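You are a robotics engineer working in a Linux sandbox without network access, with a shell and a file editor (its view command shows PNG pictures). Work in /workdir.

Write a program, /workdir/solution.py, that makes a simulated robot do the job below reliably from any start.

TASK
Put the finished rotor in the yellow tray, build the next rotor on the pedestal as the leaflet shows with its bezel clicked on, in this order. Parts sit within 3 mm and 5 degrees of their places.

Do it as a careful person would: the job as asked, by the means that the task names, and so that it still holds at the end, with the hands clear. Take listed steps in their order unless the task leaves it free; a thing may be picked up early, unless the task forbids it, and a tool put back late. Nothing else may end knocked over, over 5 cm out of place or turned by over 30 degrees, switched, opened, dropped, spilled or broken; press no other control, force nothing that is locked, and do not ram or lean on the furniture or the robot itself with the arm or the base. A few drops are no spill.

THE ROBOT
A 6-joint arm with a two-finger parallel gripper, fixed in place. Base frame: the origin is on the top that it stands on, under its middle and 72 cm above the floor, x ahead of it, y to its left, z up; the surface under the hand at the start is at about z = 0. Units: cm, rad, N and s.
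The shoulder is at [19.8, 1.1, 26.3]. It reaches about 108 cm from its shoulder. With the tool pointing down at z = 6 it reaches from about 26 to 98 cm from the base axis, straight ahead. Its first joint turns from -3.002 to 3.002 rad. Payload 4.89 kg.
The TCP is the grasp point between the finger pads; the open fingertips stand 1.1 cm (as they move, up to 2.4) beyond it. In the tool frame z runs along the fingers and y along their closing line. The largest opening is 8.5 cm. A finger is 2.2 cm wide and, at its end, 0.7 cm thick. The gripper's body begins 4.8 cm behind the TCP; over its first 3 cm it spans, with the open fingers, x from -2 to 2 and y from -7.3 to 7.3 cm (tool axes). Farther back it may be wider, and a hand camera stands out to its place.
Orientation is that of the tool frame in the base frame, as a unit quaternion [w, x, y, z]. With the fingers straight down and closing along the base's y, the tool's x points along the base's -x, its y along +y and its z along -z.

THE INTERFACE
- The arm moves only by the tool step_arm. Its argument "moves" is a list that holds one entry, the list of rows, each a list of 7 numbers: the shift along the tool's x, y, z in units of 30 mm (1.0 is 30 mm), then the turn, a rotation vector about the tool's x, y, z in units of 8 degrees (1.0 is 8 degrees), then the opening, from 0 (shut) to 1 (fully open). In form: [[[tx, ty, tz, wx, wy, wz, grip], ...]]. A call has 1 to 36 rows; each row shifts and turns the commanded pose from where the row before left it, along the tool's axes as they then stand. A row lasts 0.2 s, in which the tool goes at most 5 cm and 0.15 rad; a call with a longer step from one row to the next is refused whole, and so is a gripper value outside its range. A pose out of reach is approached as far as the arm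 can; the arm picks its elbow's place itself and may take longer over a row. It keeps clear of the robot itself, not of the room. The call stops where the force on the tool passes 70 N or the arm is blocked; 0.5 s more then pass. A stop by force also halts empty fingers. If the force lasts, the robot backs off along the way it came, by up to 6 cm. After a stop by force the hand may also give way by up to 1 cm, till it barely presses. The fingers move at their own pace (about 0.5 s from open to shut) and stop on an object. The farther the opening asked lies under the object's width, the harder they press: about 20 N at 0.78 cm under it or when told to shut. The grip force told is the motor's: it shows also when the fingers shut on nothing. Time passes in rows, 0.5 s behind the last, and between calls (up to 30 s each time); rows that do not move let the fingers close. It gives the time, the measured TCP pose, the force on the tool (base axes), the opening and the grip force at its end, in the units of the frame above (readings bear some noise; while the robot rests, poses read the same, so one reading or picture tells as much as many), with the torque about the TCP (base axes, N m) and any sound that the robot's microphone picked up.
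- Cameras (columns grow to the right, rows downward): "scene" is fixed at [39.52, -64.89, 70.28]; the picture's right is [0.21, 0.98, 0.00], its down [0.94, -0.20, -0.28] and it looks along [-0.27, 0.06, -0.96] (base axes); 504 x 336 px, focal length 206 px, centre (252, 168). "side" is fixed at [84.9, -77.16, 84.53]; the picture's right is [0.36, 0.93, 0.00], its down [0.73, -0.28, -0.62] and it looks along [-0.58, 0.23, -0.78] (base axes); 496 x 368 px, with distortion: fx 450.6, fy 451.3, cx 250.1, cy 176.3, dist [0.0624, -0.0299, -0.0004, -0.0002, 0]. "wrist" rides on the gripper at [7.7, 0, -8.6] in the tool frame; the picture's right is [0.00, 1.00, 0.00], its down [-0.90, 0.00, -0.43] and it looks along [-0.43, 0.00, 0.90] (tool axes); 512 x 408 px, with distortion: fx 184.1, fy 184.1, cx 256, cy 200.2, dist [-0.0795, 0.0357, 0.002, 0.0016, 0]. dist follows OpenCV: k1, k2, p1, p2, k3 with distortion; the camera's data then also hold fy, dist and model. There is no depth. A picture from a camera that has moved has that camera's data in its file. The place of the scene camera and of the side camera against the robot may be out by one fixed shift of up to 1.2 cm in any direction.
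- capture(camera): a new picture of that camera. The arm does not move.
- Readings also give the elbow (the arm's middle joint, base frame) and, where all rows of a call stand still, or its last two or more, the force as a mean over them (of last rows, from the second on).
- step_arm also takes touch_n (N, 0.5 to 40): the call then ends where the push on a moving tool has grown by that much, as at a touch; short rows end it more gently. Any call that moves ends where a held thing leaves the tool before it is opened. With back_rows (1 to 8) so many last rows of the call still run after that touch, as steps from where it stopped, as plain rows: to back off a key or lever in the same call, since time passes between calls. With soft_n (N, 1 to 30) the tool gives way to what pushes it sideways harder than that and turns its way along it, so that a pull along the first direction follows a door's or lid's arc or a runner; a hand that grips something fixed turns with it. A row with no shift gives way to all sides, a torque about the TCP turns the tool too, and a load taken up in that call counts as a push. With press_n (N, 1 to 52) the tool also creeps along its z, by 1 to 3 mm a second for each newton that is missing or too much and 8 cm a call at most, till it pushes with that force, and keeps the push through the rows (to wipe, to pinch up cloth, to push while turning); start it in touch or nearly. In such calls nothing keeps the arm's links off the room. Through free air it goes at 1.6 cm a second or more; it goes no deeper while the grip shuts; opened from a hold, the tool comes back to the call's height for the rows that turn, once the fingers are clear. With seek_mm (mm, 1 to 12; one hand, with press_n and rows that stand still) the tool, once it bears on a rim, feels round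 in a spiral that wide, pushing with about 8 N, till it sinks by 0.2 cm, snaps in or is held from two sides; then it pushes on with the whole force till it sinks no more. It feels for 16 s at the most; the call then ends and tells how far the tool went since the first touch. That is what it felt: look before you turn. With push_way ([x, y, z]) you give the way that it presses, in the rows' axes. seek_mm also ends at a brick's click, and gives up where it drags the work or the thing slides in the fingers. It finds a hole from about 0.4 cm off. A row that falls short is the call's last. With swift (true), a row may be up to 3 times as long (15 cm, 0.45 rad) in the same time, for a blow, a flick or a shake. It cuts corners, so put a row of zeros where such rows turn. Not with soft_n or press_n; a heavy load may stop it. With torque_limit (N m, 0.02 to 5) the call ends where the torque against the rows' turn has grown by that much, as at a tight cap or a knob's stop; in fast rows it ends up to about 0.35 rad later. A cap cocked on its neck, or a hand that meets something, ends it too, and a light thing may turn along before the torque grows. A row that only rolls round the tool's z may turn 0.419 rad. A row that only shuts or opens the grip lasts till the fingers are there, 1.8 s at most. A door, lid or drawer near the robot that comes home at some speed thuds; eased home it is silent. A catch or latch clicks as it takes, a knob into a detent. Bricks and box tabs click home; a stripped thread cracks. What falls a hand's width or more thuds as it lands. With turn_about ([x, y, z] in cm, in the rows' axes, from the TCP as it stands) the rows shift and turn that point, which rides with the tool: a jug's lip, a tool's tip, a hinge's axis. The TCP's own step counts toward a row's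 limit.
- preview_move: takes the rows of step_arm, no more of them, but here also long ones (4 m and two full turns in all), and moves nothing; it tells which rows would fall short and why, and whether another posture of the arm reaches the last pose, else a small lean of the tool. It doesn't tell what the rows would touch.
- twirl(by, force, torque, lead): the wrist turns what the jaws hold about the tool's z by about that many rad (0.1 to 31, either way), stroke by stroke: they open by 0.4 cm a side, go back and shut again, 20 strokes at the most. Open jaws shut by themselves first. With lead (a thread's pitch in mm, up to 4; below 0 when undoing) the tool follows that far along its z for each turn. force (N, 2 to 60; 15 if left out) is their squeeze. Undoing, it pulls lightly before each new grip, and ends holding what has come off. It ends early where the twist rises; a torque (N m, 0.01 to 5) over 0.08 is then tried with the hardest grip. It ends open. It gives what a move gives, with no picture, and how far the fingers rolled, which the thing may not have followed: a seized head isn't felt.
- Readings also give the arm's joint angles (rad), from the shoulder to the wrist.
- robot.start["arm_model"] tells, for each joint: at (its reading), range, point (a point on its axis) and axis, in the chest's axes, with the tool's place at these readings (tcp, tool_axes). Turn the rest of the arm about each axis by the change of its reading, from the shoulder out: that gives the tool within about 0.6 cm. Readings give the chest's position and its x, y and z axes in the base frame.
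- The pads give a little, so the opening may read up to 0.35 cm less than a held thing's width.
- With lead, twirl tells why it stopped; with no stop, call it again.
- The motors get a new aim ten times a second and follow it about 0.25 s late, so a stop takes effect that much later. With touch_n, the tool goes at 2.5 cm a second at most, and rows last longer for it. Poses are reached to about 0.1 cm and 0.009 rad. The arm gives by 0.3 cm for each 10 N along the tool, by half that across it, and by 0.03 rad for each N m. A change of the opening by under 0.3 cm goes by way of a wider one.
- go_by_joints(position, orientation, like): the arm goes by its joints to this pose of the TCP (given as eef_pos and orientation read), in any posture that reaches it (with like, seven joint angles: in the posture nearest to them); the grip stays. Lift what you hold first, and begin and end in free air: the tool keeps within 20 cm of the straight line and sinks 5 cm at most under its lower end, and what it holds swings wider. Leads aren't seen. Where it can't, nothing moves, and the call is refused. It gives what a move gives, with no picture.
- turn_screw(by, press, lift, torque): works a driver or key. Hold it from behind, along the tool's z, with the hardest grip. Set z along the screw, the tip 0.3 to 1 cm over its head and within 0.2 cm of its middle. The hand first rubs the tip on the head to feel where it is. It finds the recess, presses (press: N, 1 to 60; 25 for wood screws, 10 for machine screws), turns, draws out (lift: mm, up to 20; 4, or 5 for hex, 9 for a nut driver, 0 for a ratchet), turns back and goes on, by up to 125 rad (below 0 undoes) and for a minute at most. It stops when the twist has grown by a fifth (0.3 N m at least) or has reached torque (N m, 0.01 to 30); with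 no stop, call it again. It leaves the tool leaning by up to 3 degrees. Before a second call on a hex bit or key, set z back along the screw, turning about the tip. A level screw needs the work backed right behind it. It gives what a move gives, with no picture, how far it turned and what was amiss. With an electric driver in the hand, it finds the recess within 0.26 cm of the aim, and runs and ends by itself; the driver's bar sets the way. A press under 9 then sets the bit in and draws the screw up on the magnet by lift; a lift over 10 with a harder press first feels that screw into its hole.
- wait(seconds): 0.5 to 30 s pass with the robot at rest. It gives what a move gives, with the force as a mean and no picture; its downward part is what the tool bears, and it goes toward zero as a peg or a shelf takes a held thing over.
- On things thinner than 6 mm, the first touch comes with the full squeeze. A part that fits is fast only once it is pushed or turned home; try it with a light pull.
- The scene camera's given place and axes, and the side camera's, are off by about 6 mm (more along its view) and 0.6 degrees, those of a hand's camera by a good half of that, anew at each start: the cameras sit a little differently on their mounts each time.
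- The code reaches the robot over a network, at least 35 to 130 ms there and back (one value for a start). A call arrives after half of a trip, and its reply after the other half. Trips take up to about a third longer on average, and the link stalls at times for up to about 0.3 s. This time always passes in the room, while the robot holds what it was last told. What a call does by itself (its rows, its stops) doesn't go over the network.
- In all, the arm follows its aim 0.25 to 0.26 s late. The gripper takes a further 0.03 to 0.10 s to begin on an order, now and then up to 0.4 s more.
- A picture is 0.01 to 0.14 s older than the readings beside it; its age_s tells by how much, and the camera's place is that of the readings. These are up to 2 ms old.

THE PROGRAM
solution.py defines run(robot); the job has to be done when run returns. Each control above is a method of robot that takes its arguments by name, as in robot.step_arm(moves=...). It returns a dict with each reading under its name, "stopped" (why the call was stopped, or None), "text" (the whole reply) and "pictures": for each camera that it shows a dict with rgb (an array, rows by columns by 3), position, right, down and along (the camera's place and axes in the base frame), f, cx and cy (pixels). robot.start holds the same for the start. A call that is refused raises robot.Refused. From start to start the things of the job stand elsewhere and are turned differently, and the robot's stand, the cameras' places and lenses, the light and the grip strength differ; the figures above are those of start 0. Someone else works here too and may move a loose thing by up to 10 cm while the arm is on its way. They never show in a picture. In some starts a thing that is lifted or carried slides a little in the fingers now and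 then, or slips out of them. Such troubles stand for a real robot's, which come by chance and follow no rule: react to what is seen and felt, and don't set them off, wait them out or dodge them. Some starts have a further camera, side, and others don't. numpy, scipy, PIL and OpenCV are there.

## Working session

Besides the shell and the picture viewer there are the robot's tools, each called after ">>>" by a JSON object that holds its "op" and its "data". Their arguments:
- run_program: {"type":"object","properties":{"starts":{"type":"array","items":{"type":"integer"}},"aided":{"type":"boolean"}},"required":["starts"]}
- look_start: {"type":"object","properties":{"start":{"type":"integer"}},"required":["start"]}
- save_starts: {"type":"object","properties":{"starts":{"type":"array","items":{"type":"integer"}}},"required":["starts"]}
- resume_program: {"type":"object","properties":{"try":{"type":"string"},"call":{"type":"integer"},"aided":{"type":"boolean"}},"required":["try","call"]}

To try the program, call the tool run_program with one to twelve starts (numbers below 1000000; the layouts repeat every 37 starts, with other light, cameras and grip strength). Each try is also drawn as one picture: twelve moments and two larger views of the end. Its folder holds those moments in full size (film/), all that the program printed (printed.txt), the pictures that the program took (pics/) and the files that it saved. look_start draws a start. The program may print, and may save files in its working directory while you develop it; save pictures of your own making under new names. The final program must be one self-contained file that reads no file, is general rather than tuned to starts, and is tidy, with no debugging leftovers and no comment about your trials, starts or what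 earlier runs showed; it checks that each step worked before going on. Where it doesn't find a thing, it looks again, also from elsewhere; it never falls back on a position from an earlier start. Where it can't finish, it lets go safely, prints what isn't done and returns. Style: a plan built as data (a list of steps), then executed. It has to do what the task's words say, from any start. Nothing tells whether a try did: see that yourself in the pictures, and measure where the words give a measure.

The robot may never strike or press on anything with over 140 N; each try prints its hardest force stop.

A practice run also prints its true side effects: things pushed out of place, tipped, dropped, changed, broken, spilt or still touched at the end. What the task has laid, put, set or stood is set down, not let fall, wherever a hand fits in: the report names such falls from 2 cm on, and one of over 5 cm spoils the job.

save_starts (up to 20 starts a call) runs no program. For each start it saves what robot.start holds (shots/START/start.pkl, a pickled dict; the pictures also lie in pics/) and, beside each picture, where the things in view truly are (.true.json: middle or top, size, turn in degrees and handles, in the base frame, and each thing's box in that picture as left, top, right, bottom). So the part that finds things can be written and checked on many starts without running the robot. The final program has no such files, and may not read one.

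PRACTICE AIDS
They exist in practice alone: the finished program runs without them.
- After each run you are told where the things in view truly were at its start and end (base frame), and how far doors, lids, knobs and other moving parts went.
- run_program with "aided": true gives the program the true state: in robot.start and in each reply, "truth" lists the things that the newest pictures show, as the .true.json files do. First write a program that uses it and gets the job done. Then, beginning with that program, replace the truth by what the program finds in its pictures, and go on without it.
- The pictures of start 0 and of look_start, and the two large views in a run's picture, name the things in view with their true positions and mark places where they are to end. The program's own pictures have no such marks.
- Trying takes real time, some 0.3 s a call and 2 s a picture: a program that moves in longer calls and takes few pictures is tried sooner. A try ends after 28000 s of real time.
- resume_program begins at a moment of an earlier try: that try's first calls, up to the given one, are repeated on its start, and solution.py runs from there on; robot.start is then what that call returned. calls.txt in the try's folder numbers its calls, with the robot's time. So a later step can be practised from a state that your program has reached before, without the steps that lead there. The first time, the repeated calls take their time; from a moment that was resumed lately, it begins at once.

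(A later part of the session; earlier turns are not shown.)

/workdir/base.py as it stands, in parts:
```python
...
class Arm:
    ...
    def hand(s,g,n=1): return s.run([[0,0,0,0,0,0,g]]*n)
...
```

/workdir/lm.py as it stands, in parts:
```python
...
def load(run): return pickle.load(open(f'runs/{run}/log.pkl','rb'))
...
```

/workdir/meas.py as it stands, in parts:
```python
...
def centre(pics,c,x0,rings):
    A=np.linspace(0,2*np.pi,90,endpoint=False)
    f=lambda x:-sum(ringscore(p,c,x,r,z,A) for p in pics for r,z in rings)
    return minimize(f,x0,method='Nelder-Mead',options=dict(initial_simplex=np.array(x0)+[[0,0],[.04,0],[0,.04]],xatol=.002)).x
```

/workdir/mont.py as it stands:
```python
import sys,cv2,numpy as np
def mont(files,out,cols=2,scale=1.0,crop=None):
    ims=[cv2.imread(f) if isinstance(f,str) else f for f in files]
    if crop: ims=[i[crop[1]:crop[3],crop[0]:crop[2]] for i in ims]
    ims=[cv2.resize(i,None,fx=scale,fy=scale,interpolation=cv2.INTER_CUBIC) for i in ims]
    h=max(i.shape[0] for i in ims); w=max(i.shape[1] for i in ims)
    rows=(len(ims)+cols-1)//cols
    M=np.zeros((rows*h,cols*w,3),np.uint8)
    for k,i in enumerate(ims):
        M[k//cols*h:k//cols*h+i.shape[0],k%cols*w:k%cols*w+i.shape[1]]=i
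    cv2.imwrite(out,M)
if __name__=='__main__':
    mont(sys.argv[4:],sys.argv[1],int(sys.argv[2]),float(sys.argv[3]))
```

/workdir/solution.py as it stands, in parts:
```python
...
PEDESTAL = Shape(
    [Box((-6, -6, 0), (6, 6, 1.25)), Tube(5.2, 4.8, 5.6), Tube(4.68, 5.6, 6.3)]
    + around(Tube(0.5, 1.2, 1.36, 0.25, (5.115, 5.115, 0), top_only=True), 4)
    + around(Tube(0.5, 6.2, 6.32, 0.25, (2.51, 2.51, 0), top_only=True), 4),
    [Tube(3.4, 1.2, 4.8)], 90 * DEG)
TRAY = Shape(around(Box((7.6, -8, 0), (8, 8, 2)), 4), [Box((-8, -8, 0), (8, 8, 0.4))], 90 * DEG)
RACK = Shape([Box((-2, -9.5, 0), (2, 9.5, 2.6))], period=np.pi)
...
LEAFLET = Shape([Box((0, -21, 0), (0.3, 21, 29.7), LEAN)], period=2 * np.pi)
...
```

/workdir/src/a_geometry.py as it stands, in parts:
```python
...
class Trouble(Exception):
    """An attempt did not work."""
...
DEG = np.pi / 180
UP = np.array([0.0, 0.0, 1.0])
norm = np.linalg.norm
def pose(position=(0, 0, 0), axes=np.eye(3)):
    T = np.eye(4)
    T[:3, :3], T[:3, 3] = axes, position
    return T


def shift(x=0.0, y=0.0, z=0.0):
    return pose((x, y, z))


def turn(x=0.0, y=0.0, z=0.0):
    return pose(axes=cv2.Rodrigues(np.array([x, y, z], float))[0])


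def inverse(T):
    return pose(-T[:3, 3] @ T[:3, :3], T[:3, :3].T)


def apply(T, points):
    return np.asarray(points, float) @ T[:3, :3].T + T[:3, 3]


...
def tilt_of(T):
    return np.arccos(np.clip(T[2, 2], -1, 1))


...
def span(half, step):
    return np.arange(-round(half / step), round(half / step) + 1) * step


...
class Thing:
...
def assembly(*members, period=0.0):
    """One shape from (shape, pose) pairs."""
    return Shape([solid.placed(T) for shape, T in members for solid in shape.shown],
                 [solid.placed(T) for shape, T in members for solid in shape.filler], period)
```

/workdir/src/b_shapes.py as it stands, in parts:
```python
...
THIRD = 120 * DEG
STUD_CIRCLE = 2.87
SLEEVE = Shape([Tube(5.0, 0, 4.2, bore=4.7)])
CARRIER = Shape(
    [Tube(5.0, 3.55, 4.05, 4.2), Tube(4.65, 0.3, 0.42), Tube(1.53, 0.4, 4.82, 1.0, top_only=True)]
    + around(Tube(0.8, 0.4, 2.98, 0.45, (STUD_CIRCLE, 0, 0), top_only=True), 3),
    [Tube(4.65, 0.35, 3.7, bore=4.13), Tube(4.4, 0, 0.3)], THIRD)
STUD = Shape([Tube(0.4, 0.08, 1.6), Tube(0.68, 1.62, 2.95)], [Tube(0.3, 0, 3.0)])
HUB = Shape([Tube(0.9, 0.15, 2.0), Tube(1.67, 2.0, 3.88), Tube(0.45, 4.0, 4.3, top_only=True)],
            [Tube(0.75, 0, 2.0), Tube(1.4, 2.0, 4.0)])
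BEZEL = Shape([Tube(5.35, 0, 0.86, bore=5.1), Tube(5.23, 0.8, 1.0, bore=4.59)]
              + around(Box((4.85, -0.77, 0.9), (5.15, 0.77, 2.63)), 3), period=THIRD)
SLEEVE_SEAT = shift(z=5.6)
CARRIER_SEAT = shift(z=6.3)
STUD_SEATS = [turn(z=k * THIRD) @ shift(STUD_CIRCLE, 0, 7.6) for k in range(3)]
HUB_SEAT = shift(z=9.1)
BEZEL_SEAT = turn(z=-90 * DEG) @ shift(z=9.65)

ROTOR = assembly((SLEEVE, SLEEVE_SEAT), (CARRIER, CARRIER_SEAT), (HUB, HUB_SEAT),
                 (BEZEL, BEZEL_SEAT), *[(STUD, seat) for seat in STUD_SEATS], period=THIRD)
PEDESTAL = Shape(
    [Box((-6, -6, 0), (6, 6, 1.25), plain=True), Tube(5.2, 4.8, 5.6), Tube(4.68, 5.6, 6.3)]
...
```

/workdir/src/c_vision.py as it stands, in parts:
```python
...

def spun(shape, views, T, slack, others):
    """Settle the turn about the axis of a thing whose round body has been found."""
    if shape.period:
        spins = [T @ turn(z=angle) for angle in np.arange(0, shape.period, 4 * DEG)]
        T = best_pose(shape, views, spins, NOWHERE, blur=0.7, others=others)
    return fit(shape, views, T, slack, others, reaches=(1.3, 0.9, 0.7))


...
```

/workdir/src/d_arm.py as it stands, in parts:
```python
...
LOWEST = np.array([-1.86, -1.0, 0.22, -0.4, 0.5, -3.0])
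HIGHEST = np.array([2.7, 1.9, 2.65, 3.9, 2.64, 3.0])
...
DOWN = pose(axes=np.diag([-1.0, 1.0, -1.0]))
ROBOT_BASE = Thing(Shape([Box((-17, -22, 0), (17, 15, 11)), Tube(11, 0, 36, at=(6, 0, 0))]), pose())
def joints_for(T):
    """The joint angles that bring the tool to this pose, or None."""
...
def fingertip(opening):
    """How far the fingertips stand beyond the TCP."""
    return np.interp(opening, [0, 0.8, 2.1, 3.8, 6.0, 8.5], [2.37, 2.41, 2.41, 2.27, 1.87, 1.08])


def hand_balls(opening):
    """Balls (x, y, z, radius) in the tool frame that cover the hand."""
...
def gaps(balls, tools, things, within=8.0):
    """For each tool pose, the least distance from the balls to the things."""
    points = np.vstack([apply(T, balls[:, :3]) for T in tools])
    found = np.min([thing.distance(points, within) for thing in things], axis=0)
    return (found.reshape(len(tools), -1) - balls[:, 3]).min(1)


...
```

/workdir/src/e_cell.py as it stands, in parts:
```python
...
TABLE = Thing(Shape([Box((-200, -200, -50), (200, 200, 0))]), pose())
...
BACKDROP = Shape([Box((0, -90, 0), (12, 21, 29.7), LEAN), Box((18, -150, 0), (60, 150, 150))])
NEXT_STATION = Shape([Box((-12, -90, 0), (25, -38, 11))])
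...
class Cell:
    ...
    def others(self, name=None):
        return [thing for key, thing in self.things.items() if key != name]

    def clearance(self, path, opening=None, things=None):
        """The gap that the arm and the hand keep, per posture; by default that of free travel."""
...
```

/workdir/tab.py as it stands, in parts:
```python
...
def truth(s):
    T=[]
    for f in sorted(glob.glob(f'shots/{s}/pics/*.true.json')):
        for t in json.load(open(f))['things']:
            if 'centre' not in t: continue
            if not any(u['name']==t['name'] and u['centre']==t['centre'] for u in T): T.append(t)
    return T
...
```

```bash
cd /workdir; cat src/f_find.py src/g_job.py; cat src/dev.py; cat dv.py
```

```text
# ------------------------------------------------------------------------ finding things

STATION = assembly((PEDESTAL, pose()), (ROTOR, pose()), period=2 * np.pi)
WORK_AREA = grid(span(28, 0.4), 8 + span(44, 0.4))  # in the bench frame
SURVEY_STOPS = [(x, y, 0) for k, y in enumerate((-20, 0, 20, 40)) for x in (-12, 4, 20)[::(-1) ** k]]
SIDES = ((-100, 60), (-35, 80), (35, 52), (100, 66))
SURE, LIKELY = 0.3, 0.2  # scores of a part in near views


def yellow_place(view):
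    """Where on the bench the largest yellow patch of this view lies, or None."""
    yellow = cv2.inRange(cv2.cvtColor(view.rgb, cv2.COLOR_RGB2HSV), (17, 130, 70), (33, 255, 255))
    count, labels, stats, _ = cv2.connectedComponentsWithStats(yellow)
    if count < 2 or stats[1:, cv2.CC_STAT_AREA].max() < 150:
        return None
    rows, columns = np.nonzero(labels == 1 + stats[1:, cv2.CC_STAT_AREA].argmax())
    return np.median(view.ground(np.c_[columns, rows], 1.0), axis=0) * (1, 1, 0)


class Finder(Cell):
    """Finds the things on the bench and keeps their poses in `things`."""

    def __init__(self, robot):
        super().__init__(robot)
        self.bench = None
        self.surveys, self.close_ups = {}, []  # views that hold till something is handled

    def station_leads(self):
        """Where to seek the pedestal: by the tray, else all round the robot."""
        for camera in ("scene", "side"):
            if camera in self.robot.start["pictures"]:
                place = yellow_place(View(self.robot.capture(camera=camera)["pictures"][camera]))
                if place is not None and 30 < norm(place) < 110:
                    yield place
        yield from polar(65, np.array([-25, -65, 20, 65, 110]) * DEG)

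    def find_station(self):
        """Find the pedestal with the finished rotor, and trim the wrist camera's mount on it."""
        body = STATION.turned()
        for lead in self.station_leads():
            outward = np.arctan2(lead[1], lead[0])
            views = [self.look(lead + apply(turn(z=outward), offset), 44, outward, 74 * DEG)
                     for offset in ((-6, 0, 0), (-20, -10, 0), (-20, 10, 0))]
            places = lead + grid(span(32, 0.8), span(32, 0.8))
            T = best_pose(body, views, [pose()], places, blur=1.0, tile=12)
            views += self.look_around(apply(T, 10 * UP), 32, ((-90, 62), (0, 85), (80, 62), (160, 68)))
            T = trim_mount(body, views, T, LEVEL)
            T = fit(body, views, T, LEVEL, reaches=(2.0, 1.3), mount_slack=MOUNT_SLACK)
            T = spun(STATION, views[3:], T, LEVEL, ())
            if score(STATION, views[3:], T) > 0.2:
                break
            self.arm.mount[:] = 0
        else:
            raise Trouble("the pedestal with the finished rotor is not in sight")
        self.things = {"pedestal": Thing(PEDESTAL, T), "finished rotor": Thing(ROTOR, T)}
        self.find_furniture(views, T)
        views += self.look_around(apply(T, 8 * UP), 21, ((-130, 55), (-45, 58), (30, 85), (120, 55)))
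        self.bench = fit(STATION, views, T, LEVEL, mount_slack=MOUNT_SLACK)
        self.things["pedestal"].T = self.things["finished rotor"].T = self.bench
        self.find_tray(views)

    def find_furniture(self, views, bench):
        """Find the leaflet, which stands across the bench's x, and the rack before it."""
        for name, shape, turns, places in (
                ("leaflet", LEAFLET, span(8, 2), grid(22 + span(6, 0.4), span(16, 0.4))),
                ("rack", RACK, [0], grid(12 + span(8, 0.4), span(30, 0.4)))):
            T = best_pose(shape, views, [bench @ turn(z=angle * DEG) for angle in turns],
                          places @ bench[:3, :3].T, blur=1.0, others=self.others(), tile=20)
            self.things[name] = Thing(shape, fit(shape, views, T, LEVEL, self.others()))
        self.room = [ROBOT_BASE, Thing(BACKDROP, self.things["leaflet"].T), Thing(NEXT_STATION, bench)]

    def find_tray(self, views):
        """Find the tray in these views, else look for it round the pedestal."""
        others = self.others("tray")
        for stop in (0, 18, 0), (-10, 10, 0), (5, 30, 0), (0, -15, 0):
            places = [place for place in map(yellow_place, views) if place is not None]
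            if places:
                near = np.median(places, axis=0) + grid(span(8, 0.5), span(8, 0.5))
                turns = [turn(z=angle * DEG) for angle in range(0, 90, 4)]
                T = best_pose(TRAY, views, turns, near, blur=1.0, others=others, tile=20)
                T = fit(TRAY, views, T, LEVEL, others)
                if score(TRAY, views, T, others) > LIKELY:
                    self.things["tray"] = Thing(TRAY, T)
                    return
            views = self.look_around(apply(self.bench, stop), 34, SIDES[1:3])
        raise Trouble("the tray is not in sight")

    def forget_views(self):
        self.surveys, self.close_ups = {}, []

    def survey(self, heading):
        if heading not in self.surveys:
            self.surveys[heading] = [
                self.look(apply(self.bench, stop), 30, yaw_of(self.bench) + heading * DEG, 76 * DEG)
                for stop in SURVEY_STOPS]
        return self.surveys[heading]

    def close_up(self, place, distance):
        for seen, views in self.close_ups:
            if norm(seen - place) < 1.5:
                return views
        self.close_ups.append((place, self.look_around(place, distance, SIDES)))
        return self.close_ups[-1][1]

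    def leads(self, shape, views, places, others):
        """The places where these views show something like the shape, the likeliest first."""
        solid = self.room + [thing for thing in others if thing.shape is not PEDESTAL]
        places = places[np.min([thing.distance(places + 3 * UP) for thing in solid], axis=0) > 0]
        standing = scan(shape.turned(), views, [pose()], places, 0.8, others, tile=8)[0]
        odd = oddness(views, places + 1.8 * UP, others)
        if shape.size > 3:
            return peaks(standing, places, 1, 8) + peaks(odd, places, 3, 8)
        return peaks(standing + odd, places, 8, 2.2)

    def find(self, name, shape, last=None):
        """Find a part, first round the place where it last was, then all over the bench."""
        self.things.pop(name, None)
        self.arm.set_opening(0)
        others, area = self.others(), apply(self.bench, WORK_AREA)
        for heading in (None, 0, 80, -80)[last is None:]:
            if heading is None:
                views = self.look_around(last * (1, 1, 0), 28, SIDES)
                places = last * (1, 1, 0) + grid(span(16, 0.4), span(16, 0.4))
            else:
                views, places = self.survey(heading), area
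            found = [(0, None)]
            for lead in self.leads(shape, views, places, others):
                near = self.close_up(lead + shape.centre[2] % 5.6 * UP, 14 + 1.2 * shape.size)
                found.append(recognise(shape, near, lead, 1.0 + 0.5 * shape.size, others))
                if found[-1][0] > SURE:
                    break
            merit, T = max(found, key=lambda option: option[0])
            if merit > LIKELY:
                self.things[name] = Thing(shape, T)
                return
        raise Trouble(f"the {name} is not in sight")


# ------------------------------------------------------------------------------- the job

# grip: where the fingertips' edge crosses the part; they close along its y, turned by a spin.
# width, opening, release: the gap between the fingers when holding, before and after it.
# entry: how far above its seat the part first engages; shorts: how far above it may be let go.
Part = namedtuple("Part", "shape grip spins width opening release entry shorts clicks",
                  defaults=((0,), False))
Step = namedtuple("Step", "name part onto seat")
Grasp = namedtuple("Grasp", "cost grip pick seat")

ACROSS = turn(z=90 * DEG)
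A_ROTOR = Part(ROTOR, shift(z=5.5), range(0, 120, 15), 3.35, 5.2, 5.2, 5.0)
A_SLEEVE = Part(SLEEVE, shift(4.8, 0, 2.2) @ ACROSS, (0, 180), 0.4, 2.1, 1.7, 0.7)
A_CARRIER = Part(CARRIER, shift(z=3.5), (0, 30, 60, 90), 3.02, 4.2, 3.8, 3.5)
A_STUD = Part(STUD, shift(z=2.1), (0,), 1.37, 2.5, 1.9, 1.7, (0, 0.4, 0.8))
A_HUB = Part(HUB, shift(z=2.4), (0,), 3.35, 4.6, 4.2, 2.0, (0, 0.4, 0.8))
A_BEZEL = Part(BEZEL, shift(5.0, 0, 1.35) @ ACROSS, (0, 180), 0.35, 1.9, 1.6, 0.8, clicks=True)

PLAN = [Step("finished rotor", A_ROTOR, "tray", shift(z=0.4)),
        Step("sleeve", A_SLEEVE, "pedestal", SLEEVE_SEAT),
        Step("carrier", A_CARRIER, "pedestal", CARRIER_SEAT),
        Step("first stud", A_STUD, "pedestal", STUD_SEATS[0]),
        Step("second stud", A_STUD, "pedestal", STUD_SEATS[1]),
        Step("third stud", A_STUD, "pedestal", STUD_SEATS[2]),
        Step("hub", A_HUB, "pedestal", HUB_SEAT),
        Step("bezel", A_BEZEL, "pedestal", BEZEL_SEAT)]


# ---- development recorder
import pickle, time
class Recorder:
    def __init__(s, robot):
        s._r = robot; s.start = robot.start; s.Refused = robot.Refused; s.log = []; s.last = robot.start; s.tag = ''; s.calls = 0; s.truth = robot.start.get('truth')
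    def __getattr__(s, name):
        f = getattr(s._r, name)
        def call(**k):
            rep = f(**k); s.calls += 1
            if name == 'capture':
                pic = {a: b for a, b in rep['pictures'][k['camera']].items() if a != 'rgb'}
                s.log.append(dict(pic=pic, cam=k['camera'], eef_pos=s.last['eef_pos'], orientation=s.last['orientation'], opening=s.last['opening'], truth=rep.get('truth'), tag=s.tag, call=s.calls))
                s.truth = rep.get('truth')
            elif name != 'preview_move':
                s.last = rep
                st = rep['stopped']
                if (st and 'as much as was asked' not in st) or 'out of reach' in rep['text'] or 'heard' in rep:
                    print('   ! call', s.calls, name, st, rep.get('heard'), 'out of reach' in rep['text'], rep['eef_pos'], rep['joint angles'], rep['opening'])
            return rep
        return call
    def dump(s): pickle.dump(s.log, open('log.pkl', 'wb'))
import glob, pickle, json, sys, time, os
src=''.join(open(f).read() for f in sorted(glob.glob('/workdir/src/[a-f]_*.py')))
exec(compile(src,'SRC','exec'))
from mont import mont
np.set_printoptions(suppress=True,linewidth=180,precision=3)
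def loadrun(run, mount=None, only=None):
    d=glob.glob(f'runs/{run}')[0]; log=pickle.load(open(d+'/log.pkl','rb'))
    files=[f for f in sorted(glob.glob(d+'/pics/*.png'),key=lambda f:int(os.path.basename(f).split('_')[0])) if not os.path.basename(f).startswith('000')]
    files=files[-len(log):]
    mount=np.zeros(6) if mount is None else mount; V=[]
    for e,f in zip(log,files):
        if only and not only(e): continue
        pic=dict(e['pic'],rgb=cv2.imread(f)[:,:,::-1]); w,*xyz=e['orientation']
        T=pose(e['eef_pos'],Rotation.from_quat([*xyz,w]).as_matrix())
        v=View(pic,mount,[Thing(hand_shape(e['opening']),T)]) if e['cam']=='wrist' else View(pic)
        v.tag=e['tag']; v.truth=e['truth']; v.tool=T; v.file=f; v.call=e.get('call'); V.append(v)
    return V
def truths(V):
    TT={}
    for v in V:
        for t in v.truth or []:
            if 'centre' in t: TT[(t['name'],round(t['centre'][0]/3),round(t['centre'][1]/3))]=t
    return lambda n:[t for t in TT.values() if n in t['name']]
def draw(v,things,k=3,crop=None,others=(),gamma=0.7):
    im=cv2.resize(v.rgb[:,:,::-1],None,fx=k,fy=k,interpolation=cv2.INTER_CUBIC); im=(255*(im/255.)**gamma).astype(np.uint8)
    for shape,T in things:
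        P,n=v.outline(shape,T,2.0,[*v.hand,*others])
        for u in v.project(apply(T,P)):
            u=(u+0.5)*k-0.5
            if abs(u).max()<5000: cv2.circle(im,(int(round(u[0])),int(round(u[1]))),1 if k>2 else 0,(0,0,255),-1)
    if crop:
        shape,T=things[0]; c=(v.project(apply(T,shape.centre))*k).astype(int); h=int(crop*k)
        im=cv2.getRectSubPix(im,(2*h,2*h),(float(c[0]),float(c[1])))
    return im
def bgr(v): return v.rgb[:,:,::-1].copy()
def known_things(g,B,V):
    lf=min(g('leaflet'),key=lambda t:norm(t['centre'][:2]-apply(B,(31,2,0))[:2])); L=shift(*lf['centre'][:2])@turn(z=(lf['yaw']+90)*DEG)@shift(-9.5)
    tr=[t for v in V for t in v.truth if 'tray' in t['name']][0]; tr=shift(*tr.get('top',tr.get('centre'))[:2])@turn(z=tr['yaw']*DEG)
    known=dict(ped=Thing(PEDESTAL,B),rotor=Thing(ROTOR,B),leaf=Thing(LEAFLET,L),rack=Thing(RACK,B@shift(14,15)),tray=Thing(TRAY,tr))
    for n,sh in (('sleeve',SLEEVE),('carrier',CARRIER),('bezel',BEZEL)): t=g(n)[0]; known[n]=Thing(sh,shift(*t['centre'][:2])@turn(z=(t['yaw']+90*(n=='carrier'))*DEG))
    return known
```

```bash
cd /workdir; cat src/collect.py; ls runs | tail -50; ls shots | head -60; ls shots/0 shots/0/pics; python3 -c "
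import json,glob
for f in sorted(glob.glob('shots/0/pics/*scene*.true.json')):
    d=json.load(open(f)); print(json.dumps(d)[:3000])
"
```

```text
def run(robot):
    robot = Recorder(robot); cell = Cell(robot); arm = cell.arm
    TT = {}
    def seen(tr):
        for t in tr:
            if 'centre' in t: TT[(t['name'], round(t['centre'][0]/3), round(t['centre'][1]/3))] = t
    seen(robot.start['truth'])
    g = lambda n: [t for t in TT.values() if n in t['name']]
    rot = g('rotor')[0]; B = shift(*rot['centre'][:2]) @ turn(z=(rot['yaw'] + 90) * DEG); by = yaw_of(B)
    cell.rise(); arm.set_opening(0)
    def look(tag, *a):
        robot.tag = tag; t = time.time()
        try: cell.look(*a); seen(robot.truth)
        except Trouble as e: print(tag, e)
        print(tag, arm.T[:3, 3].round(1), arm.q.round(2), round(time.time() - t, 1))
    tray = np.array([*g('tray')[0]['centre'][:2], 0]) if g('tray') else apply(B, (0, 17, 0))
    az = np.arctan2(tray[1], tray[0])
    for d in ((0, 0), (-14, -10), (-14, 10)): look('first', apply(shift(*tray) @ turn(z=az), (*d, 0)), 44, az, 65 * DEG)
    for h, s in ((0, 80), (-80, 55), (80, 55), (170, 60)): look('rotor', apply(B, (0, 0, 10)), 32, az + h * DEG, s * DEG)
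    lf = min(g('leaflet'), key=lambda t: norm(t['centre'][:2] - apply(B, (31, 2, 0))[:2]))
    L = shift(*lf['centre'][:2]) @ turn(z=(lf['yaw'] + 90) * DEG) @ shift(-9.65)
    cell.room = [ROBOT_BASE, Thing(BACKDROP, L), Thing(NEXT_STATION, B)]
    cell.things = dict(p=Thing(PEDESTAL, B), r=Thing(ROTOR, B))
    for h, s in ((90, 80), (0, 50), (100, 48), (-90, 50)): look('ped', apply(B, (0, 0, 7)), 22, by + h * DEG, s * DEG)
    for x, y in ((-6, -20), (14, -20), (14, 2), (-6, 2), (-6, 24), (14, 22), (14, 42), (-6, 42)): look('survey', apply(B, (x, y, 0)), 30, by, 72 * DEG)
    for n in ('bezel', 'stud', 'hub', 'carrier', 'sleeve'):
        for t in g(n):
            c = np.array(t['centre']); a = np.arctan2(c[1], c[0] - 6)
            for h, s in ((-50, 55), (50, 62), (0, 80)): look(n, c, 19, a + h * DEG, s * DEG)
    robot.dump()
003_start0
004_start0
005_start0
006_start9
007_start29
008_start29
009_start29
010_start29
011_start29
012_start29
013_start29
014_start12
015_start12
016_start12
017_start12
018_start12
019_start12
020_start0
021_start29
021_start7
022_start0
022_start11
022_start12
022_start18
022_start20
022_start26
022_start32
022_start34
022_start4
022_start8
0
1
10
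11
12
13
14
15
16
17
18
19
2
20
21
22
23
24
25
26
27
28
29
3
30
31
32
33
34
35
36
4
5
6
7
8
9
shots/0:
pics
start.pkl

shots/0/pics:
000_scene.json
000_scene.png
000_scene.true.json
000_side.json
000_side.png
000_side.true.json
000_wrist.json
000_wrist.png
000_wrist.true.json
{"time_s": 0.0, "things": [{"name": "finished rotor", "centre": [19.2, -50.1, 9.5], "size": [10.7, 10.7, 7.8], "yaw": 135.0, "tilt": 0, "foot_top_z": [5.6, 13.4], "box": [267, 133, 302, 170]}, {"name": "yellow tray", "top": [35.1, -57.0, 0.4], "size": [14.8, 14.8], "yaw": 82.0}, {"name": "aluminium sleeve", "centre": [23.6, -28.2, 2.1], "size": [10.0, 10.0, 4.2], "yaw": 30.0, "tilt": 0, "foot_top_z": [0.0, 4.2], "box": [329, 142, 363, 173]}, {"name": "moulded carrier", "centre": [-5.9, -38.7, 2.4], "size": [10.0, 10.0, 4.8], "yaw": -13.0, "tilt": 0, "foot_top_z": [0.0, 4.8], "box": [280, 77, 308, 105]}, {"name": "drive stud", "centre": [53.9, -70.9, 1.5], "size": [1.4, 1.4, 3.0], "yaw": -165.0, "tilt": 0, "foot_top_z": [0.0, 3.0]}, {"name": "drive stud", "centre": [28.1, -42.7, 1.5], "size": [1.4, 1.4, 3.0], "yaw": -168.0, "tilt": 0, "foot_top_z": [0.0, 3.0]}, {"name": "drive stud", "centre": [17.1, -72.1, 1.5], "size": [1.4, 1.4, 3.0], "yaw": 94.0, "tilt": 0, "foot_top_z": [0.0, 3.0]}, {"name": "steel hub", "centre": [8.8, -58.2, 2.2], "size": [3.4, 3.4, 4.3], "yaw": 95.0, "tilt": 0, "foot_top_z": [0.0, 4.3], "box": [246, 130, 256, 141]}, {"name": "tabbed bezel", "centre": [36.7, -87.7, 1.4], "size": [10.7, 10.7, 2.7], "yaw": -56.0, "tilt": 0, "foot_top_z": [0.0, 2.7], "box": [161, 218, 196, 253]}, {"name": "yellow tray", "centre": [35.1, -57.0, 1.0], "size": [16.0, 16.0, 2.0], "yaw": 82.0, "tilt": 0, "foot_top_z": [0.0, 2.0], "box": [246, 183, 299, 236]}]}
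```

View /workdir/start0/pics/000_side.png

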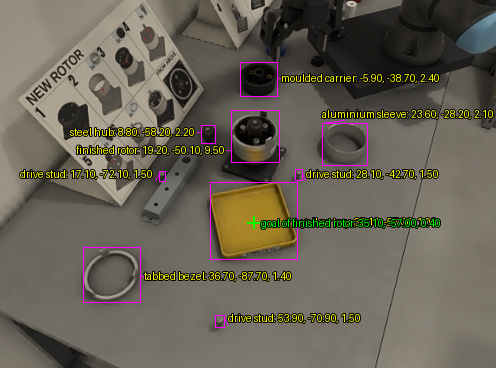

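```bash
cd /workdir; cat ex8.py | head -120; echo ------; cat ex9.py | head -80
```

```text
def TIP(w): return float(np.interp(w,[0,0.8,2.1,3.8,6.0,8.5],[2.37,2.41,2.41,2.27,1.87,1.08]))
def run(robot):
    a=Arm(robot)
    C=np.array([43.913,-26.774,0])
    def say(tag):
        r=a.rep; extra=[l for l in r['text'].split('\n') if not l.startswith(('clock','eef','orient','ft_','wrist_t','opening','gripper_f','joint','elbow','chest','mean','stopped in row'))]
        print(tag,a.p.round(2),'F',r.get('mean force',r['ft_force']),'T',r['wrist_torque'],'o',r['opening'],r['gripper_force'],extra)
    def go(p,R=None,**k): a.move(p,R,**k)
    def fine(p,R):
        go(p,R)
        for i in range(6):
            e=p-a.p
            if np.hypot(*e[:2])<0.05: break
            a.move(a.p+0.6*e)
    def up(z=22): go([a.p[0],a.p[1],z],None)
    def pick(p,R,w,g):
        p=np.array(p,float)+[0,0,TIP(w)]
        up(); go([p[0],p[1],22],R,grip=g); fine(p+[0,0,3],R); fine(p,R); a.shot('pre'); a.hand(0); say('grip'); off=a.p-p; go(a.p+[0,0,2],step=0.5); up(); a.take(robot.wait(seconds=1)); say('held'); a.shot('held'); return off
    def place(p,R,w,lead,g,press=10):
        p=np.array(p,float)+[0,0,TIP(w)]
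        go([p[0],p[1],22],R); fine(p+[0,0,lead+2],R); fine(p+[0,0,lead+0.3],R); a.shot('over'); print('goal',p)
        a.move(p-[0,0,0.4],None,step=0.15,touch_n=5); say('touch')
        a.run([[0,0,0,0,0,0,0]]*10,press_n=press); say('press'); a.shot('in')
        a.move(a.p+[0,0,0.01]); say('ease')
        a.hand(g); say('open'); go(a.p+[0,0,3],step=1); up(); r=robot.capture(camera='wrist')
        print([(t['name'],t['centre'],t['yaw'],t['tilt'],t['foot_top_z']) for t in r['truth'] if 'centre' in t and np.hypot(*(t['centre']-C)[:2])<7])
    R=down(-0.6); y=R[:,1]
    pick(np.array([30.79,-41.31,2.2])+4.85*y,R,0.4,0.25); place(C+[0,0,7.8]+4.85*y,R,0.4,0.6,0.2)
    pick([17.0,-45.6,3.5],down(np.radians(-46)),3.1,0.5); place(C+[0,0,9.7],down(np.radians(-30)),3.1,3.6,0.45)
    for s,ang in (((71.93,-36.4),-90),((65.33,-38.08),30)):
        d=Rz(np.radians(ang))[:,0]
        pick(np.array([*s,2.1])-0.15*Rz(-0.5)[:,0],down(-0.5),1.4,0.3); place(C+[0,0,9.75]+2.7*d,down(np.radians(ang)),1.4,1.6,0.21)
    pick([43.11,-42.16,2.4],down(-1.57),3.4,0.55); place(C+[0,0,11.55],down(0),3.4,1.9,0.5)
    a.dump()
------
def TIP(w): return float(np.interp(w,[0,0.8,2.1,3.8,6.0,8.5],[2.37,2.41,2.41,2.27,1.87,1.08]))
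def run(robot):
    a=Arm(robot)
    C=np.array([43.913,-26.774,0])
    def say(tag):
        r=a.rep; extra=[l for l in r['text'].split('\n') if not l.startswith(('clock','eef','orient','ft_','wrist_t','opening','gripper_f','joint','elbow','chest','mean','stopped in row'))]
        print(tag,a.p.round(2),'F',r.get('mean force',r['ft_force']),'T',r['wrist_torque'],'o',r['opening'],r['gripper_force'],extra, [k for k in r if k not in robot.start])
    def tru(n='bezel'):
        r=robot.capture(camera='wrist')
        print([(t['name'],t['centre'],t['yaw'],t['tilt'],t['foot_top_z']) for t in r['truth'] if 'centre' in t and n in t['name']])
        return r['truth']
    def go(p,R=None,**k): a.move(p,R,**k)
    def fine(p,R):
        go(p,R)
        for i in range(6):
            e=p-a.p
            if np.hypot(*e[:2])<0.05: break
            a.move(a.p+0.6*e)
    def up(z=22): go([a.p[0],a.p[1],z],None)
    go([78,-28,22],down(0),grip=0.25)
    T=tru(); b=[t for t in T if 'bezel' in t['name']][0]; print(b)
    B=np.array([*b['centre'][:2],0]); ang=np.radians(b['yaw']+240)
    R=down(ang-np.pi/2); y=R[:,1]
    p=B+4.85*y+[0,0,1.3+2.4]
    fine(p+[0,0,3],R); a.shot('pre'); fine(p,R); say('at'); a.shot('pre'); a.hand(0); say('grip'); go(a.p+[0,0,2],step=0.5); up(); a.take(robot.wait(seconds=1)); say('held'); a.shot('held'); tru()
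    R=down(np.radians(60)-np.pi/2); y=R[:,1]
    p=C+4.85*y+[0,0,9.65+1.3+2.4]
    go([p[0],p[1],22],R); fine(p+[0,0,3],R); fine(p+[0,0,1.3],R); a.shot('over'); print('goal',p); tru()
    a.move(p-[0,0,0.4],None,step=0.15,touch_n=3); say('touch'); tru()
    for f in (5,10,15,20,30,40):
        a.run([[0,0,0,0,0,0,0]]*10,press_n=f); say(f'press {f}'); a.shot('in'); tru()
    a.move(a.p+[0,0,0.01]); say('ease')
    a.hand(0.2); say('open'); go(a.p+[0,0,3],step=1); up(); tru(''); a.shot('end')
    a.dump()
```

```bash
cd /workdir; python3 - <<'EOF'
import re
s=open('src/b_shapes.py').read()
s=s.replace('''ROTOR = assembly((SLEEVE, SLEEVE_SEAT), (CARRIER, CARRIER_SEAT), (HUB, HUB_SEAT),
                 (BEZEL, BEZEL_SEAT), *[(STUD, seat) for seat in STUD_SEATS], period=THIRD)
''','''ROTOR = assembly(*[(shape, inverse(SLEEVE_SEAT) @ seat) for shape, seat in zip(
    (SLEEVE, CARRIER, HUB, BEZEL, STUD, STUD, STUD),
    (SLEEVE_SEAT, CARRIER_SEAT, HUB_SEAT, BEZEL_SEAT, *[CARRIER_SEAT @ T for T in STUD_SEATS]))],
    period=THIRD)
''')
s=s.replace("STUD_SEATS = [turn(z=k * THIRD) @ shift(STUD_CIRCLE, 0, 7.6) for k in range(3)]","STUD_SEATS = [turn(z=k * THIRD) @ shift(STUD_CIRCLE, 0, 1.3) for k in range(3)]  # in the carrier")
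open('src/b_shapes.py','w').write(s)
s=open('src/f_find.py').read()
s=s.replace("(ROTOR, pose()), period","(ROTOR, SLEEVE_SEAT), period")
s=s.replace('"finished rotor": Thing(ROTOR, T)}','"finished rotor": Thing(ROTOR, T @ SLEEVE_SEAT)}')
s=s.replace('''        self.things["pedestal"].T = self.things["finished rotor"].T = self.bench
''','''        self.things["pedestal"].T = self.bench
        self.things["finished rotor"].T = self.bench @ SLEEVE_SEAT
''')
s=s.replace("shape.centre[2] % 5.6 * UP","shape.centre[2] * UP")
open('src/f_find.py','w').write(s)
s=open('src/c_vision.py').read()
s=s.replace("\n\n\n\n\ndef spun","\n\n\ndef spun")
s=s.rstrip('\n')+"\n\n\n"
open('src/c_vision.py','w').write(s)
s=open('dv.py').read()
s=s.replace("[a-f]_*","[a-h]_*").replace("rotor=Thing(ROTOR,B)","rotor=Thing(ROTOR,B@SLEEVE_SEAT)")
open('dv.py','w').write(s)
EOF
cat > src/g_grasp.py <<'EOF'
# -------------------------------------------------------------------------------- grasps

# grip: where the fingertips' edge crosses the part; they close along its y, turned by a spin.
# width, opening, release: the gap between the fingers when holding, before and after it.
# entry: how far above its seat the part first engages; shorts: how far above it may be let go.
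Part = namedtuple("Part", "shape grip spins width opening release entry shorts clicks",
                  defaults=((0,), False))
# grip: the tool in the part's frame; pick, seat: the part's pose, turned as suits the hand.
Grasp = namedtuple("Grasp", "cost grip pick seat short")

HOVER = 4.5  # the hand comes and goes straight up and down within this height


def grips(part):
    """The tool poses in which the part can be held, with their costs, the plainest first."""
    found, balls, itself = [], hand_balls(part.opening), [Thing(part.shape, pose())]
    for spin, pitch, aside, higher in product(
            part.spins, span(60, 10) * DEG, span(0.6, 0.3), (0, -0.3, 0.3, 0.55)):
        grip = (part.grip @ shift(z=higher) @ turn(z=spin * DEG) @ turn(y=pitch) @ DOWN
                @ shift(aside, 0, -fingertip(part.width)))
        cost = 3 * abs(pitch) - 0.5 * pitch + 1.5 * abs(aside - 0.6 * np.sin(pitch)) + 2 * abs(higher)
        if gaps(balls, [grip], itself)[0] > 0.1:
            found.append((cost, grip))
    return sorted(found, key=lambda option: option[0])


def likenesses(shape, T):
    """The poses in which the shape fills the same room as in this one."""
    return [T @ turn(z=angle) for angle in np.arange(0, 2 * np.pi - 0.01, shape.period or 15 * DEG)]


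def access_cost(cell, tool, opening, height, things):
    """How awkward it is to come straight down to this tool pose; infinite if it can't be done."""
    path = [joints_for(shift(z=z) @ tool) for z in (0, 0.7, 1.5, 3, height)]
    if any(q is None for q in path):
        return np.inf
    gap = cell.clearance(path, opening, [TABLE, *things]).min()
    slack = np.minimum(path - LOWEST, HIGHEST - path).min()
    return np.inf if gap < 0.15 else 4 * max(0, 0.8 - gap) + 6 * max(0, 0.25 - slack) + 0.05 * abs(path[0][5])


def plan_grasp(cell, name, part, seat):
    """The best way to take the part from where it lies to its seat."""
    best, things = Grasp(np.inf, None, None, None, 0), cell.others(name)
    picks, seats = likenesses(part.shape, cell.things[name].T), likenesses(part.shape, seat)
    for cost, grip in grips(part):
        if cost >= best.cost:
            break
        costs = [access_cost(cell, T @ grip, part.opening, HOVER, things) + 3 * abs((T @ grip)[2, 1])
                 for T in picks]
        cost, pick = cost + min(costs), picks[np.argmin(costs)]
        for short in part.shorts:
            if cost + short < best.cost:
                costs = [access_cost(cell, shift(z=short) @ T @ grip, part.release, part.entry + 3, things)
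                         for T in seats]
                if cost + short + min(costs) < best.cost:
                    best = Grasp(cost + short + min(costs), grip, pick, seats[np.argmin(costs)], short)
    if best.grip is None:
        raise Trouble("the hand cannot get at it")
    return best


EOF
git -C /workdir status >/dev/null 2>&1 || true
rm src/g_job.py
cat > src/h_job.py <<'EOF'
# ------------------------------------------------------------------------------- the job

Step = namedtuple("Step", "name part onto seat")

ACROSS = turn(z=90 * DEG)
A_ROTOR = Part(ROTOR, shift(z=5.45), range(0, 120, 15), 3.35, 5.2, 5.2, 3.0)
A_SLEEVE = Part(SLEEVE, shift(4.8, 0, 2.2) @ ACROSS, (0, 180), 0.4, 2.1, 1.7, 0.7)
A_CARRIER = Part(CARRIER, shift(z=3.5), (0, 30, 60, 90), 3.02, 4.2, 3.8, 3.5)
A_STUD = Part(STUD, shift(z=2.1), (0,), 1.37, 2.5, 1.9, 1.7, (0, 0.4, 0.8))
A_HUB = Part(HUB, shift(z=2.4), (0,), 3.35, 4.6, 4.2, 2.0, (0, 0.4, 0.8))
A_BEZEL = Part(BEZEL, shift(5.0, 0, 1.35) @ ACROSS, (0, 180), 0.35, 1.9, 1.6, 0.8, clicks=True)

PLAN = [Step("finished rotor", A_ROTOR, "tray", shift(z=0.4)),
        Step("sleeve", A_SLEEVE, "pedestal", SLEEVE_SEAT),
        Step("carrier", A_CARRIER, "pedestal", CARRIER_SEAT),
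        Step("first stud", A_STUD, "carrier", STUD_SEATS[0]),
        Step("second stud", A_STUD, "carrier", STUD_SEATS[1]),
        Step("third stud", A_STUD, "carrier", STUD_SEATS[2]),
        Step("hub", A_HUB, "pedestal", HUB_SEAT),
        Step("bezel", A_BEZEL, "pedestal", BEZEL_SEAT)]
EOF
cat tab.py | head -40; python3 - <<'EOF'
import json,glob
for s in (7,8,11,18,26,34):
    T={}
    for f in glob.glob(f'/workdir/shots/{s}/pics/*.true.json'):
        for t in json.load(open(f))['things']:
            if t.get('tilt'): T[t['name']]=t
    print(s,T)
EOF
```

```text
import json,pickle,glob,numpy as np
def truth(s):
    T=[]
    for f in sorted(glob.glob(f'shots/{s}/pics/*.true.json')):
        for t in json.load(open(f))['things']:
            if 'centre' not in t: continue
            if not any(u['name']==t['name'] and u['centre']==t['centre'] for u in T): T.append(t)
    return T
if __name__=='__main__':
  for s in range(37):
    st=pickle.load(open(f'shots/{s}/start.pkl','rb'))
    T=truth(s)
    print(s,st['eef_pos'],np.round(st['orientation'],2).tolist(),'j',st['joint angles'][0], st['chest position'][2])
    print('   ',' | '.join(f"{t['name'].split()[-1]} {t['centre'][0]:.0f},{t['centre'][1]:.0f},{t['foot_top_z'][0]}-{t['foot_top_z'][1]} y{t['yaw']:.0f}"+(f" T{t['tilt']}" if t['tilt'] else '') for t in sorted(T,key=lambda t:t['name'])))
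7 {'drive stud': {'name': 'drive stud', 'centre': [61.7, 38.5, 1.2], 'size': [1.4, 1.4, 3.0], 'yaw': -26.0, 'tilt': 116, 'foot_top_z': [-0.3, 2.7]}}
8 {'steel hub': {'name': 'steel hub', 'centre': [81.1, -35.8, 1.6], 'size': [3.4, 3.4, 4.3], 'yaw': -58.0, 'tilt': 69, 'foot_top_z': [-1.1, 4.2], 'box': [147, 139, 155, 147]}}
11 {'drive stud': {'name': 'drive stud', 'centre': [16.2, 47.6, 1.4], 'size': [1.4, 1.4, 3.0], 'yaw': -45.0, 'tilt': 31, 'foot_top_z': [-0.3, 3.2]}}
18 {'drive stud': {'name': 'drive stud', 'centre': [29.9, -85.2, 0.7], 'size': [1.4, 1.4, 3.0], 'yaw': 42.0, 'tilt': 90, 'foot_top_z': [-0.1, 1.5], 'box': [328, 237, 338, 245]}}
26 {'steel hub': {'name': 'steel hub', 'centre': [27.3, -86.4, 1.7], 'size': [3.4, 3.4, 4.3], 'yaw': 143.0, 'tilt': 90, 'foot_top_z': [-0.7, 4.1], 'box': [289, 201, 302, 212]}}
34 {'steel hub': {'name': 'steel hub', 'centre': [76.0, -36.2, 1.6], 'size': [3.4, 3.4, 4.3], 'yaw': -115.0, 'tilt': 68, 'foot_top_z': [-1.0, 4.3], 'box': [391, 195, 406, 210]}}
```

```bash
cd /workdir; cat > t16.py <<'EOF'
exec(open('dv.py').read())
from tab import truth
class Fake(Cell):
    def __init__(s):
        s.things={}; s.arm=namedtuple('A','opening load')(0,None)
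def layout(s):
    TT=truth(s); g=lambda n:[t for t in TT if n in t['name']]
    rot=g('rotor')[0]; B=shift(*rot['centre'][:2])@turn(z=(rot['yaw']+90)*DEG)
    c=Fake(); L=B@shift(22,2)
    if g('leaflet'):
        lf=min(g('leaflet'),key=lambda t:norm(t['centre'][:2]-apply(B,(31,2,0))[:2]))
        if norm(lf['centre'][:2]-apply(B,(31,2,0))[:2])<15: L=shift(*lf['centre'][:2])@turn(z=(lf['yaw']+90)*DEG)@shift(-9.5)
    c.room=[ROBOT_BASE,Thing(BACKDROP,L),Thing(NEXT_STATION,B)]
    c.things={'pedestal':Thing(PEDESTAL,B),'finished rotor':Thing(ROTOR,B@SLEEVE_SEAT),'leaflet':Thing(LEAFLET,L),'rack':Thing(RACK,B@shift(14,15))}
    if g('tray'): tr=g('tray')[0]; c.things['tray']=Thing(TRAY,shift(*tr['centre'][:2])@turn(z=tr['yaw']*DEG))
    for n,sh in (('sleeve',SLEEVE),('carrier',CARRIER),('bezel',BEZEL),('hub',HUB),('stud',STUD)):
        for i,t in enumerate(g(n)):
            nm=n if n!='stud' else ('first','second','third')[i]+' stud'
            c.things[nm]=Thing(sh,shift(*t['centre'])@turn(z=(t['yaw']+90*(n=='carrier'))*DEG)@turn(y=t['tilt']*DEG)@shift(*-sh.centre))
    return c
if __name__=='__main__':
  for s in map(int,sys.argv[1:]):
    c=layout(s); out=[]
    for st in PLAN:
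        seat=c.things[st.onto].T@st.seat if st.onto in c.things else None
        if st.name in c.things and seat is not None:
            t=time.time()
            try:
                g=plan_grasp(c,st.name,st.part,seat)
                out.append(f"{st.name[:3]} c{g.cost:.1f} p{tilt_of(g.pick@g.grip@DOWN)/DEG:.0f}/{tilt_of(g.seat@g.grip@DOWN)/DEG:.0f} s{g.short} t{time.time()-t:.0f}")
            except Trouble: out.append(f"{st.name[:3]} FAIL t{time.time()-t:.0f}")
        if seat is not None: c.things[st.name]=Thing(st.part.shape,seat)
    print(s,' | '.join(out),flush=True)
EOF
export OMP_NUM_THREADS=1 OPENBLAS_NUM_THREADS=1; (timeout 550 python3 t16.py $(seq 0 2 36) > tmp/p0.txt 2>&1 &  timeout 550 python3 t16.py $(seq 1 2 36) > tmp/p1.txt 2>&1; wait); sort -n tmp/p0.txt tmp/p1.txt
```

```text
0 fin c0.0 p0/0 s0 t2 | sle c0.7 p0/0 s0 t1 | car c3.1 p40/40 s0 t1 | fir c2.8 p0/0 s0.8 t29 | sec c2.8 p0/0 s0.8 t42 | thi c4.6 p20/20 s0.8 t26 | hub c1.1 p0/0 s0 t2 | bez c0.7 p0/0 s0 t0
1 fin c0.0 p0/0 s0 t2 | sle c1.1 p20/20 s0 t1 | car c0.0 p0/0 s0 t0 | fir c2.8 p0/0 s0.8 t35 | sec c2.8 p0/0 s0.8 t35 | thi c2.8 p0/0 s0.8 t38 | hub c0.2 p0/0 s0 t0 | bez c1.5 p10/10 s0 t1
2 sle FAIL t54 | car c3.2 p0/0 s0 t11 | fir c3.3 p0/0 s0.8 t63 | sec c3.4 p0/0 s0.8 t55 | thi c5.6 p10/10 s0.8 t85 | hub c1.9 p0/0 s0 t14 | bez c2.3 p0/0 s0 t2
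3 sle FAIL t49 | car c3.2 p0/0 s0 t10 | fir c3.3 p0/0 s0.8 t63 | sec c3.3 p0/0 s0.8 t61 | thi c3.3 p0/0 s0.8 t61 | hub c2.9 p20/20 s0 t16 | bez c1.2 p0/0 s0 t1
```

```bash
cd /workdir; pkill -f t16.py; python3 - <<'EOF'
s=open('src/g_grasp.py').read()
i=s.index('def access_cost')
s=s[:i]+'''def awkwardness(gap, joints):
    """The cost of working this close to other things and to the joints' limits."""
    if gap < 0.15 or any(q is None for q in joints):
        return np.inf
    slack = np.minimum(joints - LOWEST, HIGHEST - joints).min()
    return 5 * max(0, 0.6 - gap) + 6 * max(0, 0.25 - slack) + 0.05 * abs(joints[0][5])


def easiest(cell, poses, grip, opening, height, things, limit):
    """Of these poses of a part the easiest to come straight down to, if it costs under the limit."""
    tools, best = [T @ grip for T in poses], (np.inf, None)
    leans = [3 * abs(tool[2, 1]) for tool in tools]
    floors = [lean + awkwardness(gap, [joints_for(tool)] if awkwardness(gap, [LOWEST + 0.3]) - 0.2 < limit else [None])
              for lean, gap, tool in zip(leans, gaps(hand_balls(opening), tools, things, 4.7), tools)]
    for k in np.argsort(floors):
        if floors[k] >= min(limit, best[0] - 0.1):
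            break
        path = [joints_for(shift(z=z) @ tools[k]) for z in (0, 0.7, 1.5, 3, height)]
        if all(q is not None for q in path):
            cost = leans[k] + awkwardness(cell.clearance(path, opening, things).min(), path)
            best = min(best, (cost, poses[k]), key=lambda option: option[0])
    return best


def plan_grasp(cell, name, part, seat):
    """The best way to take the part from where it lies to its seat."""
    best, things = Grasp(np.inf, None, None, None, 0), [TABLE, *cell.others(name)]
    picks, seats = likenesses(part.shape, cell.things[name].T), likenesses(part.shape, seat)
    for cost, grip in grips(part):
        if cost >= best.cost:
            break
        taking, pick = easiest(cell, picks, grip, part.opening, HOVER, things, best.cost - cost)
        for short in part.shorts:
            if cost + taking + short < best.cost:
                placing, seat = easiest(cell, seats, shift(z=short) @ grip, part.release,
                                        part.entry + 3, things, best.cost - cost - taking - short)
                if cost + taking + short + placing < best.cost:
                    best = Grasp(cost + taking + short + placing, grip, pick, seat, short)
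    if best.grip is None:
        raise Trouble("the hand cannot get at it")
    return best


'''
s=s.replace('''    floors = [lean + awkwardness(gap, [joints_for(tool)] if awkwardness(gap, [LOWEST + 0.3]) - 0.2 < limit else [None])
              for lean, gap, tool in zip(leans, gaps(hand_balls(opening), tools, things, 4.7), tools)]
''','''    floors = leans + crowding(gaps(hand_balls(opening), tools, things, 4.7))
    floors = [floor + strain([joints_for(tool)]) if floor < limit else np.inf
              for floor, tool in zip(floors, tools)]
''').replace('''        if all(q is not None for q in path):
            cost = leans[k] + awkwardness(cell.clearance(path, opening, things).min(), path)
''','''        if strain(path) < np.inf:
            cost = leans[k] + strain(path) + crowding(cell.clearance(path, opening, things).min())
''').replace(s[s.index('def awkwardness'):s.index('def easiest')],'''def crowding(gap):
    """The cost of working this close to other things."""
    return np.where(gap < 0.15, np.inf, 5 * np.maximum(0, 0.6 - gap))


def strain(path):
    """The cost of working at these joint angles."""
    if any(q is None for q in path):
        return np.inf
    return 6 * max(0, 0.25 - np.minimum(path - LOWEST, HIGHEST - path).min()) + 0.05 * abs(path[0][5])


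''')
open('src/g_grasp.py','w').write(s)
s=open('t16.py').read()
s=s.replace("    for n,sh in (('sleeve'","    else: c.things['tray']=Thing(TRAY,B@shift(-4,17))\n    for n,sh in (('sleeve'")
open('t16.py','w').write(s)
EOF
export OMP_NUM_THREADS=1 OPENBLAS_NUM_THREADS=1; timeout 200 python3 -m cProfile -s tottime t16.py 0 2>&1 | head -24
```

```text
0 fin c0.0 p0/0 s0 t2 | sle c0.7 p0/0 s0 t0 | car c3.1 p40/40 s0 t1 | fir c2.2 p0/0 s0.8 t2 | sec c2.2 p0/0 s0.8 t2 | thi c3.6 p20/20 s0.4 t2 | hub c0.9 p0/0 s0 t0 | bez c0.2 p0/0 s0 t0
         8092750 function calls (8078094 primitive calls) in 10.808 seconds

   Ordered by: internal time

   ncalls  tottime  percall  cumtime  percall filename:lineno(function)
   303358    3.142    0.000    3.142    0.000 {method 'reduce' of 'numpy.ufunc' objects}
    86921    1.149    0.000    5.021    0.000 SRC:100(distance)
   102565    0.923    0.000    1.290    0.000 _index_tricks_impl.py:344(__getitem__)
   151671    0.519    0.000    1.929    0.000 _linalg.py:2623(norm)
   102790    0.465    0.000    3.422    0.000 SRC:77(signed_distance)
    28294    0.450    0.000    7.619    0.000 SRC:211(distance)
    82958    0.397    0.000    0.410    0.000 SRC:44(apply)
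     6876    0.208    0.000    0.687    0.000 SRC:568(joints_for)
    64/61    0.144    0.002    0.147    0.002 {built-in method _imp.create_dynamic}
    15869    0.143    0.000    0.897    0.000 SRC:145(distance)
    10553    0.125    0.000    0.416    0.000 numeric.py:1556(cross)
   525373    0.125    0.000    0.125    0.000 {built-in method numpy.array}
    28191    0.123    0.000    0.181    0.000 _stride_tricks_impl.py:340(_broadcast_to)
   868473    0.112    0.000    0.115    0.000 {built-in method builtins.isinstance}
    63318    0.105    0.000    0.164    0.000 numeric.py:1420(normalize_axis_tuple)
    15645    0.083    0.000    0.415    0.000 _function_base_impl.py:5134(meshgrid)
   509507    0.074    0.000    0.074    0.000 {method 'append' of 'list' objects}
    15645    0.071    0.000    0.082    0.000 shape_base.py:380(stack)
```

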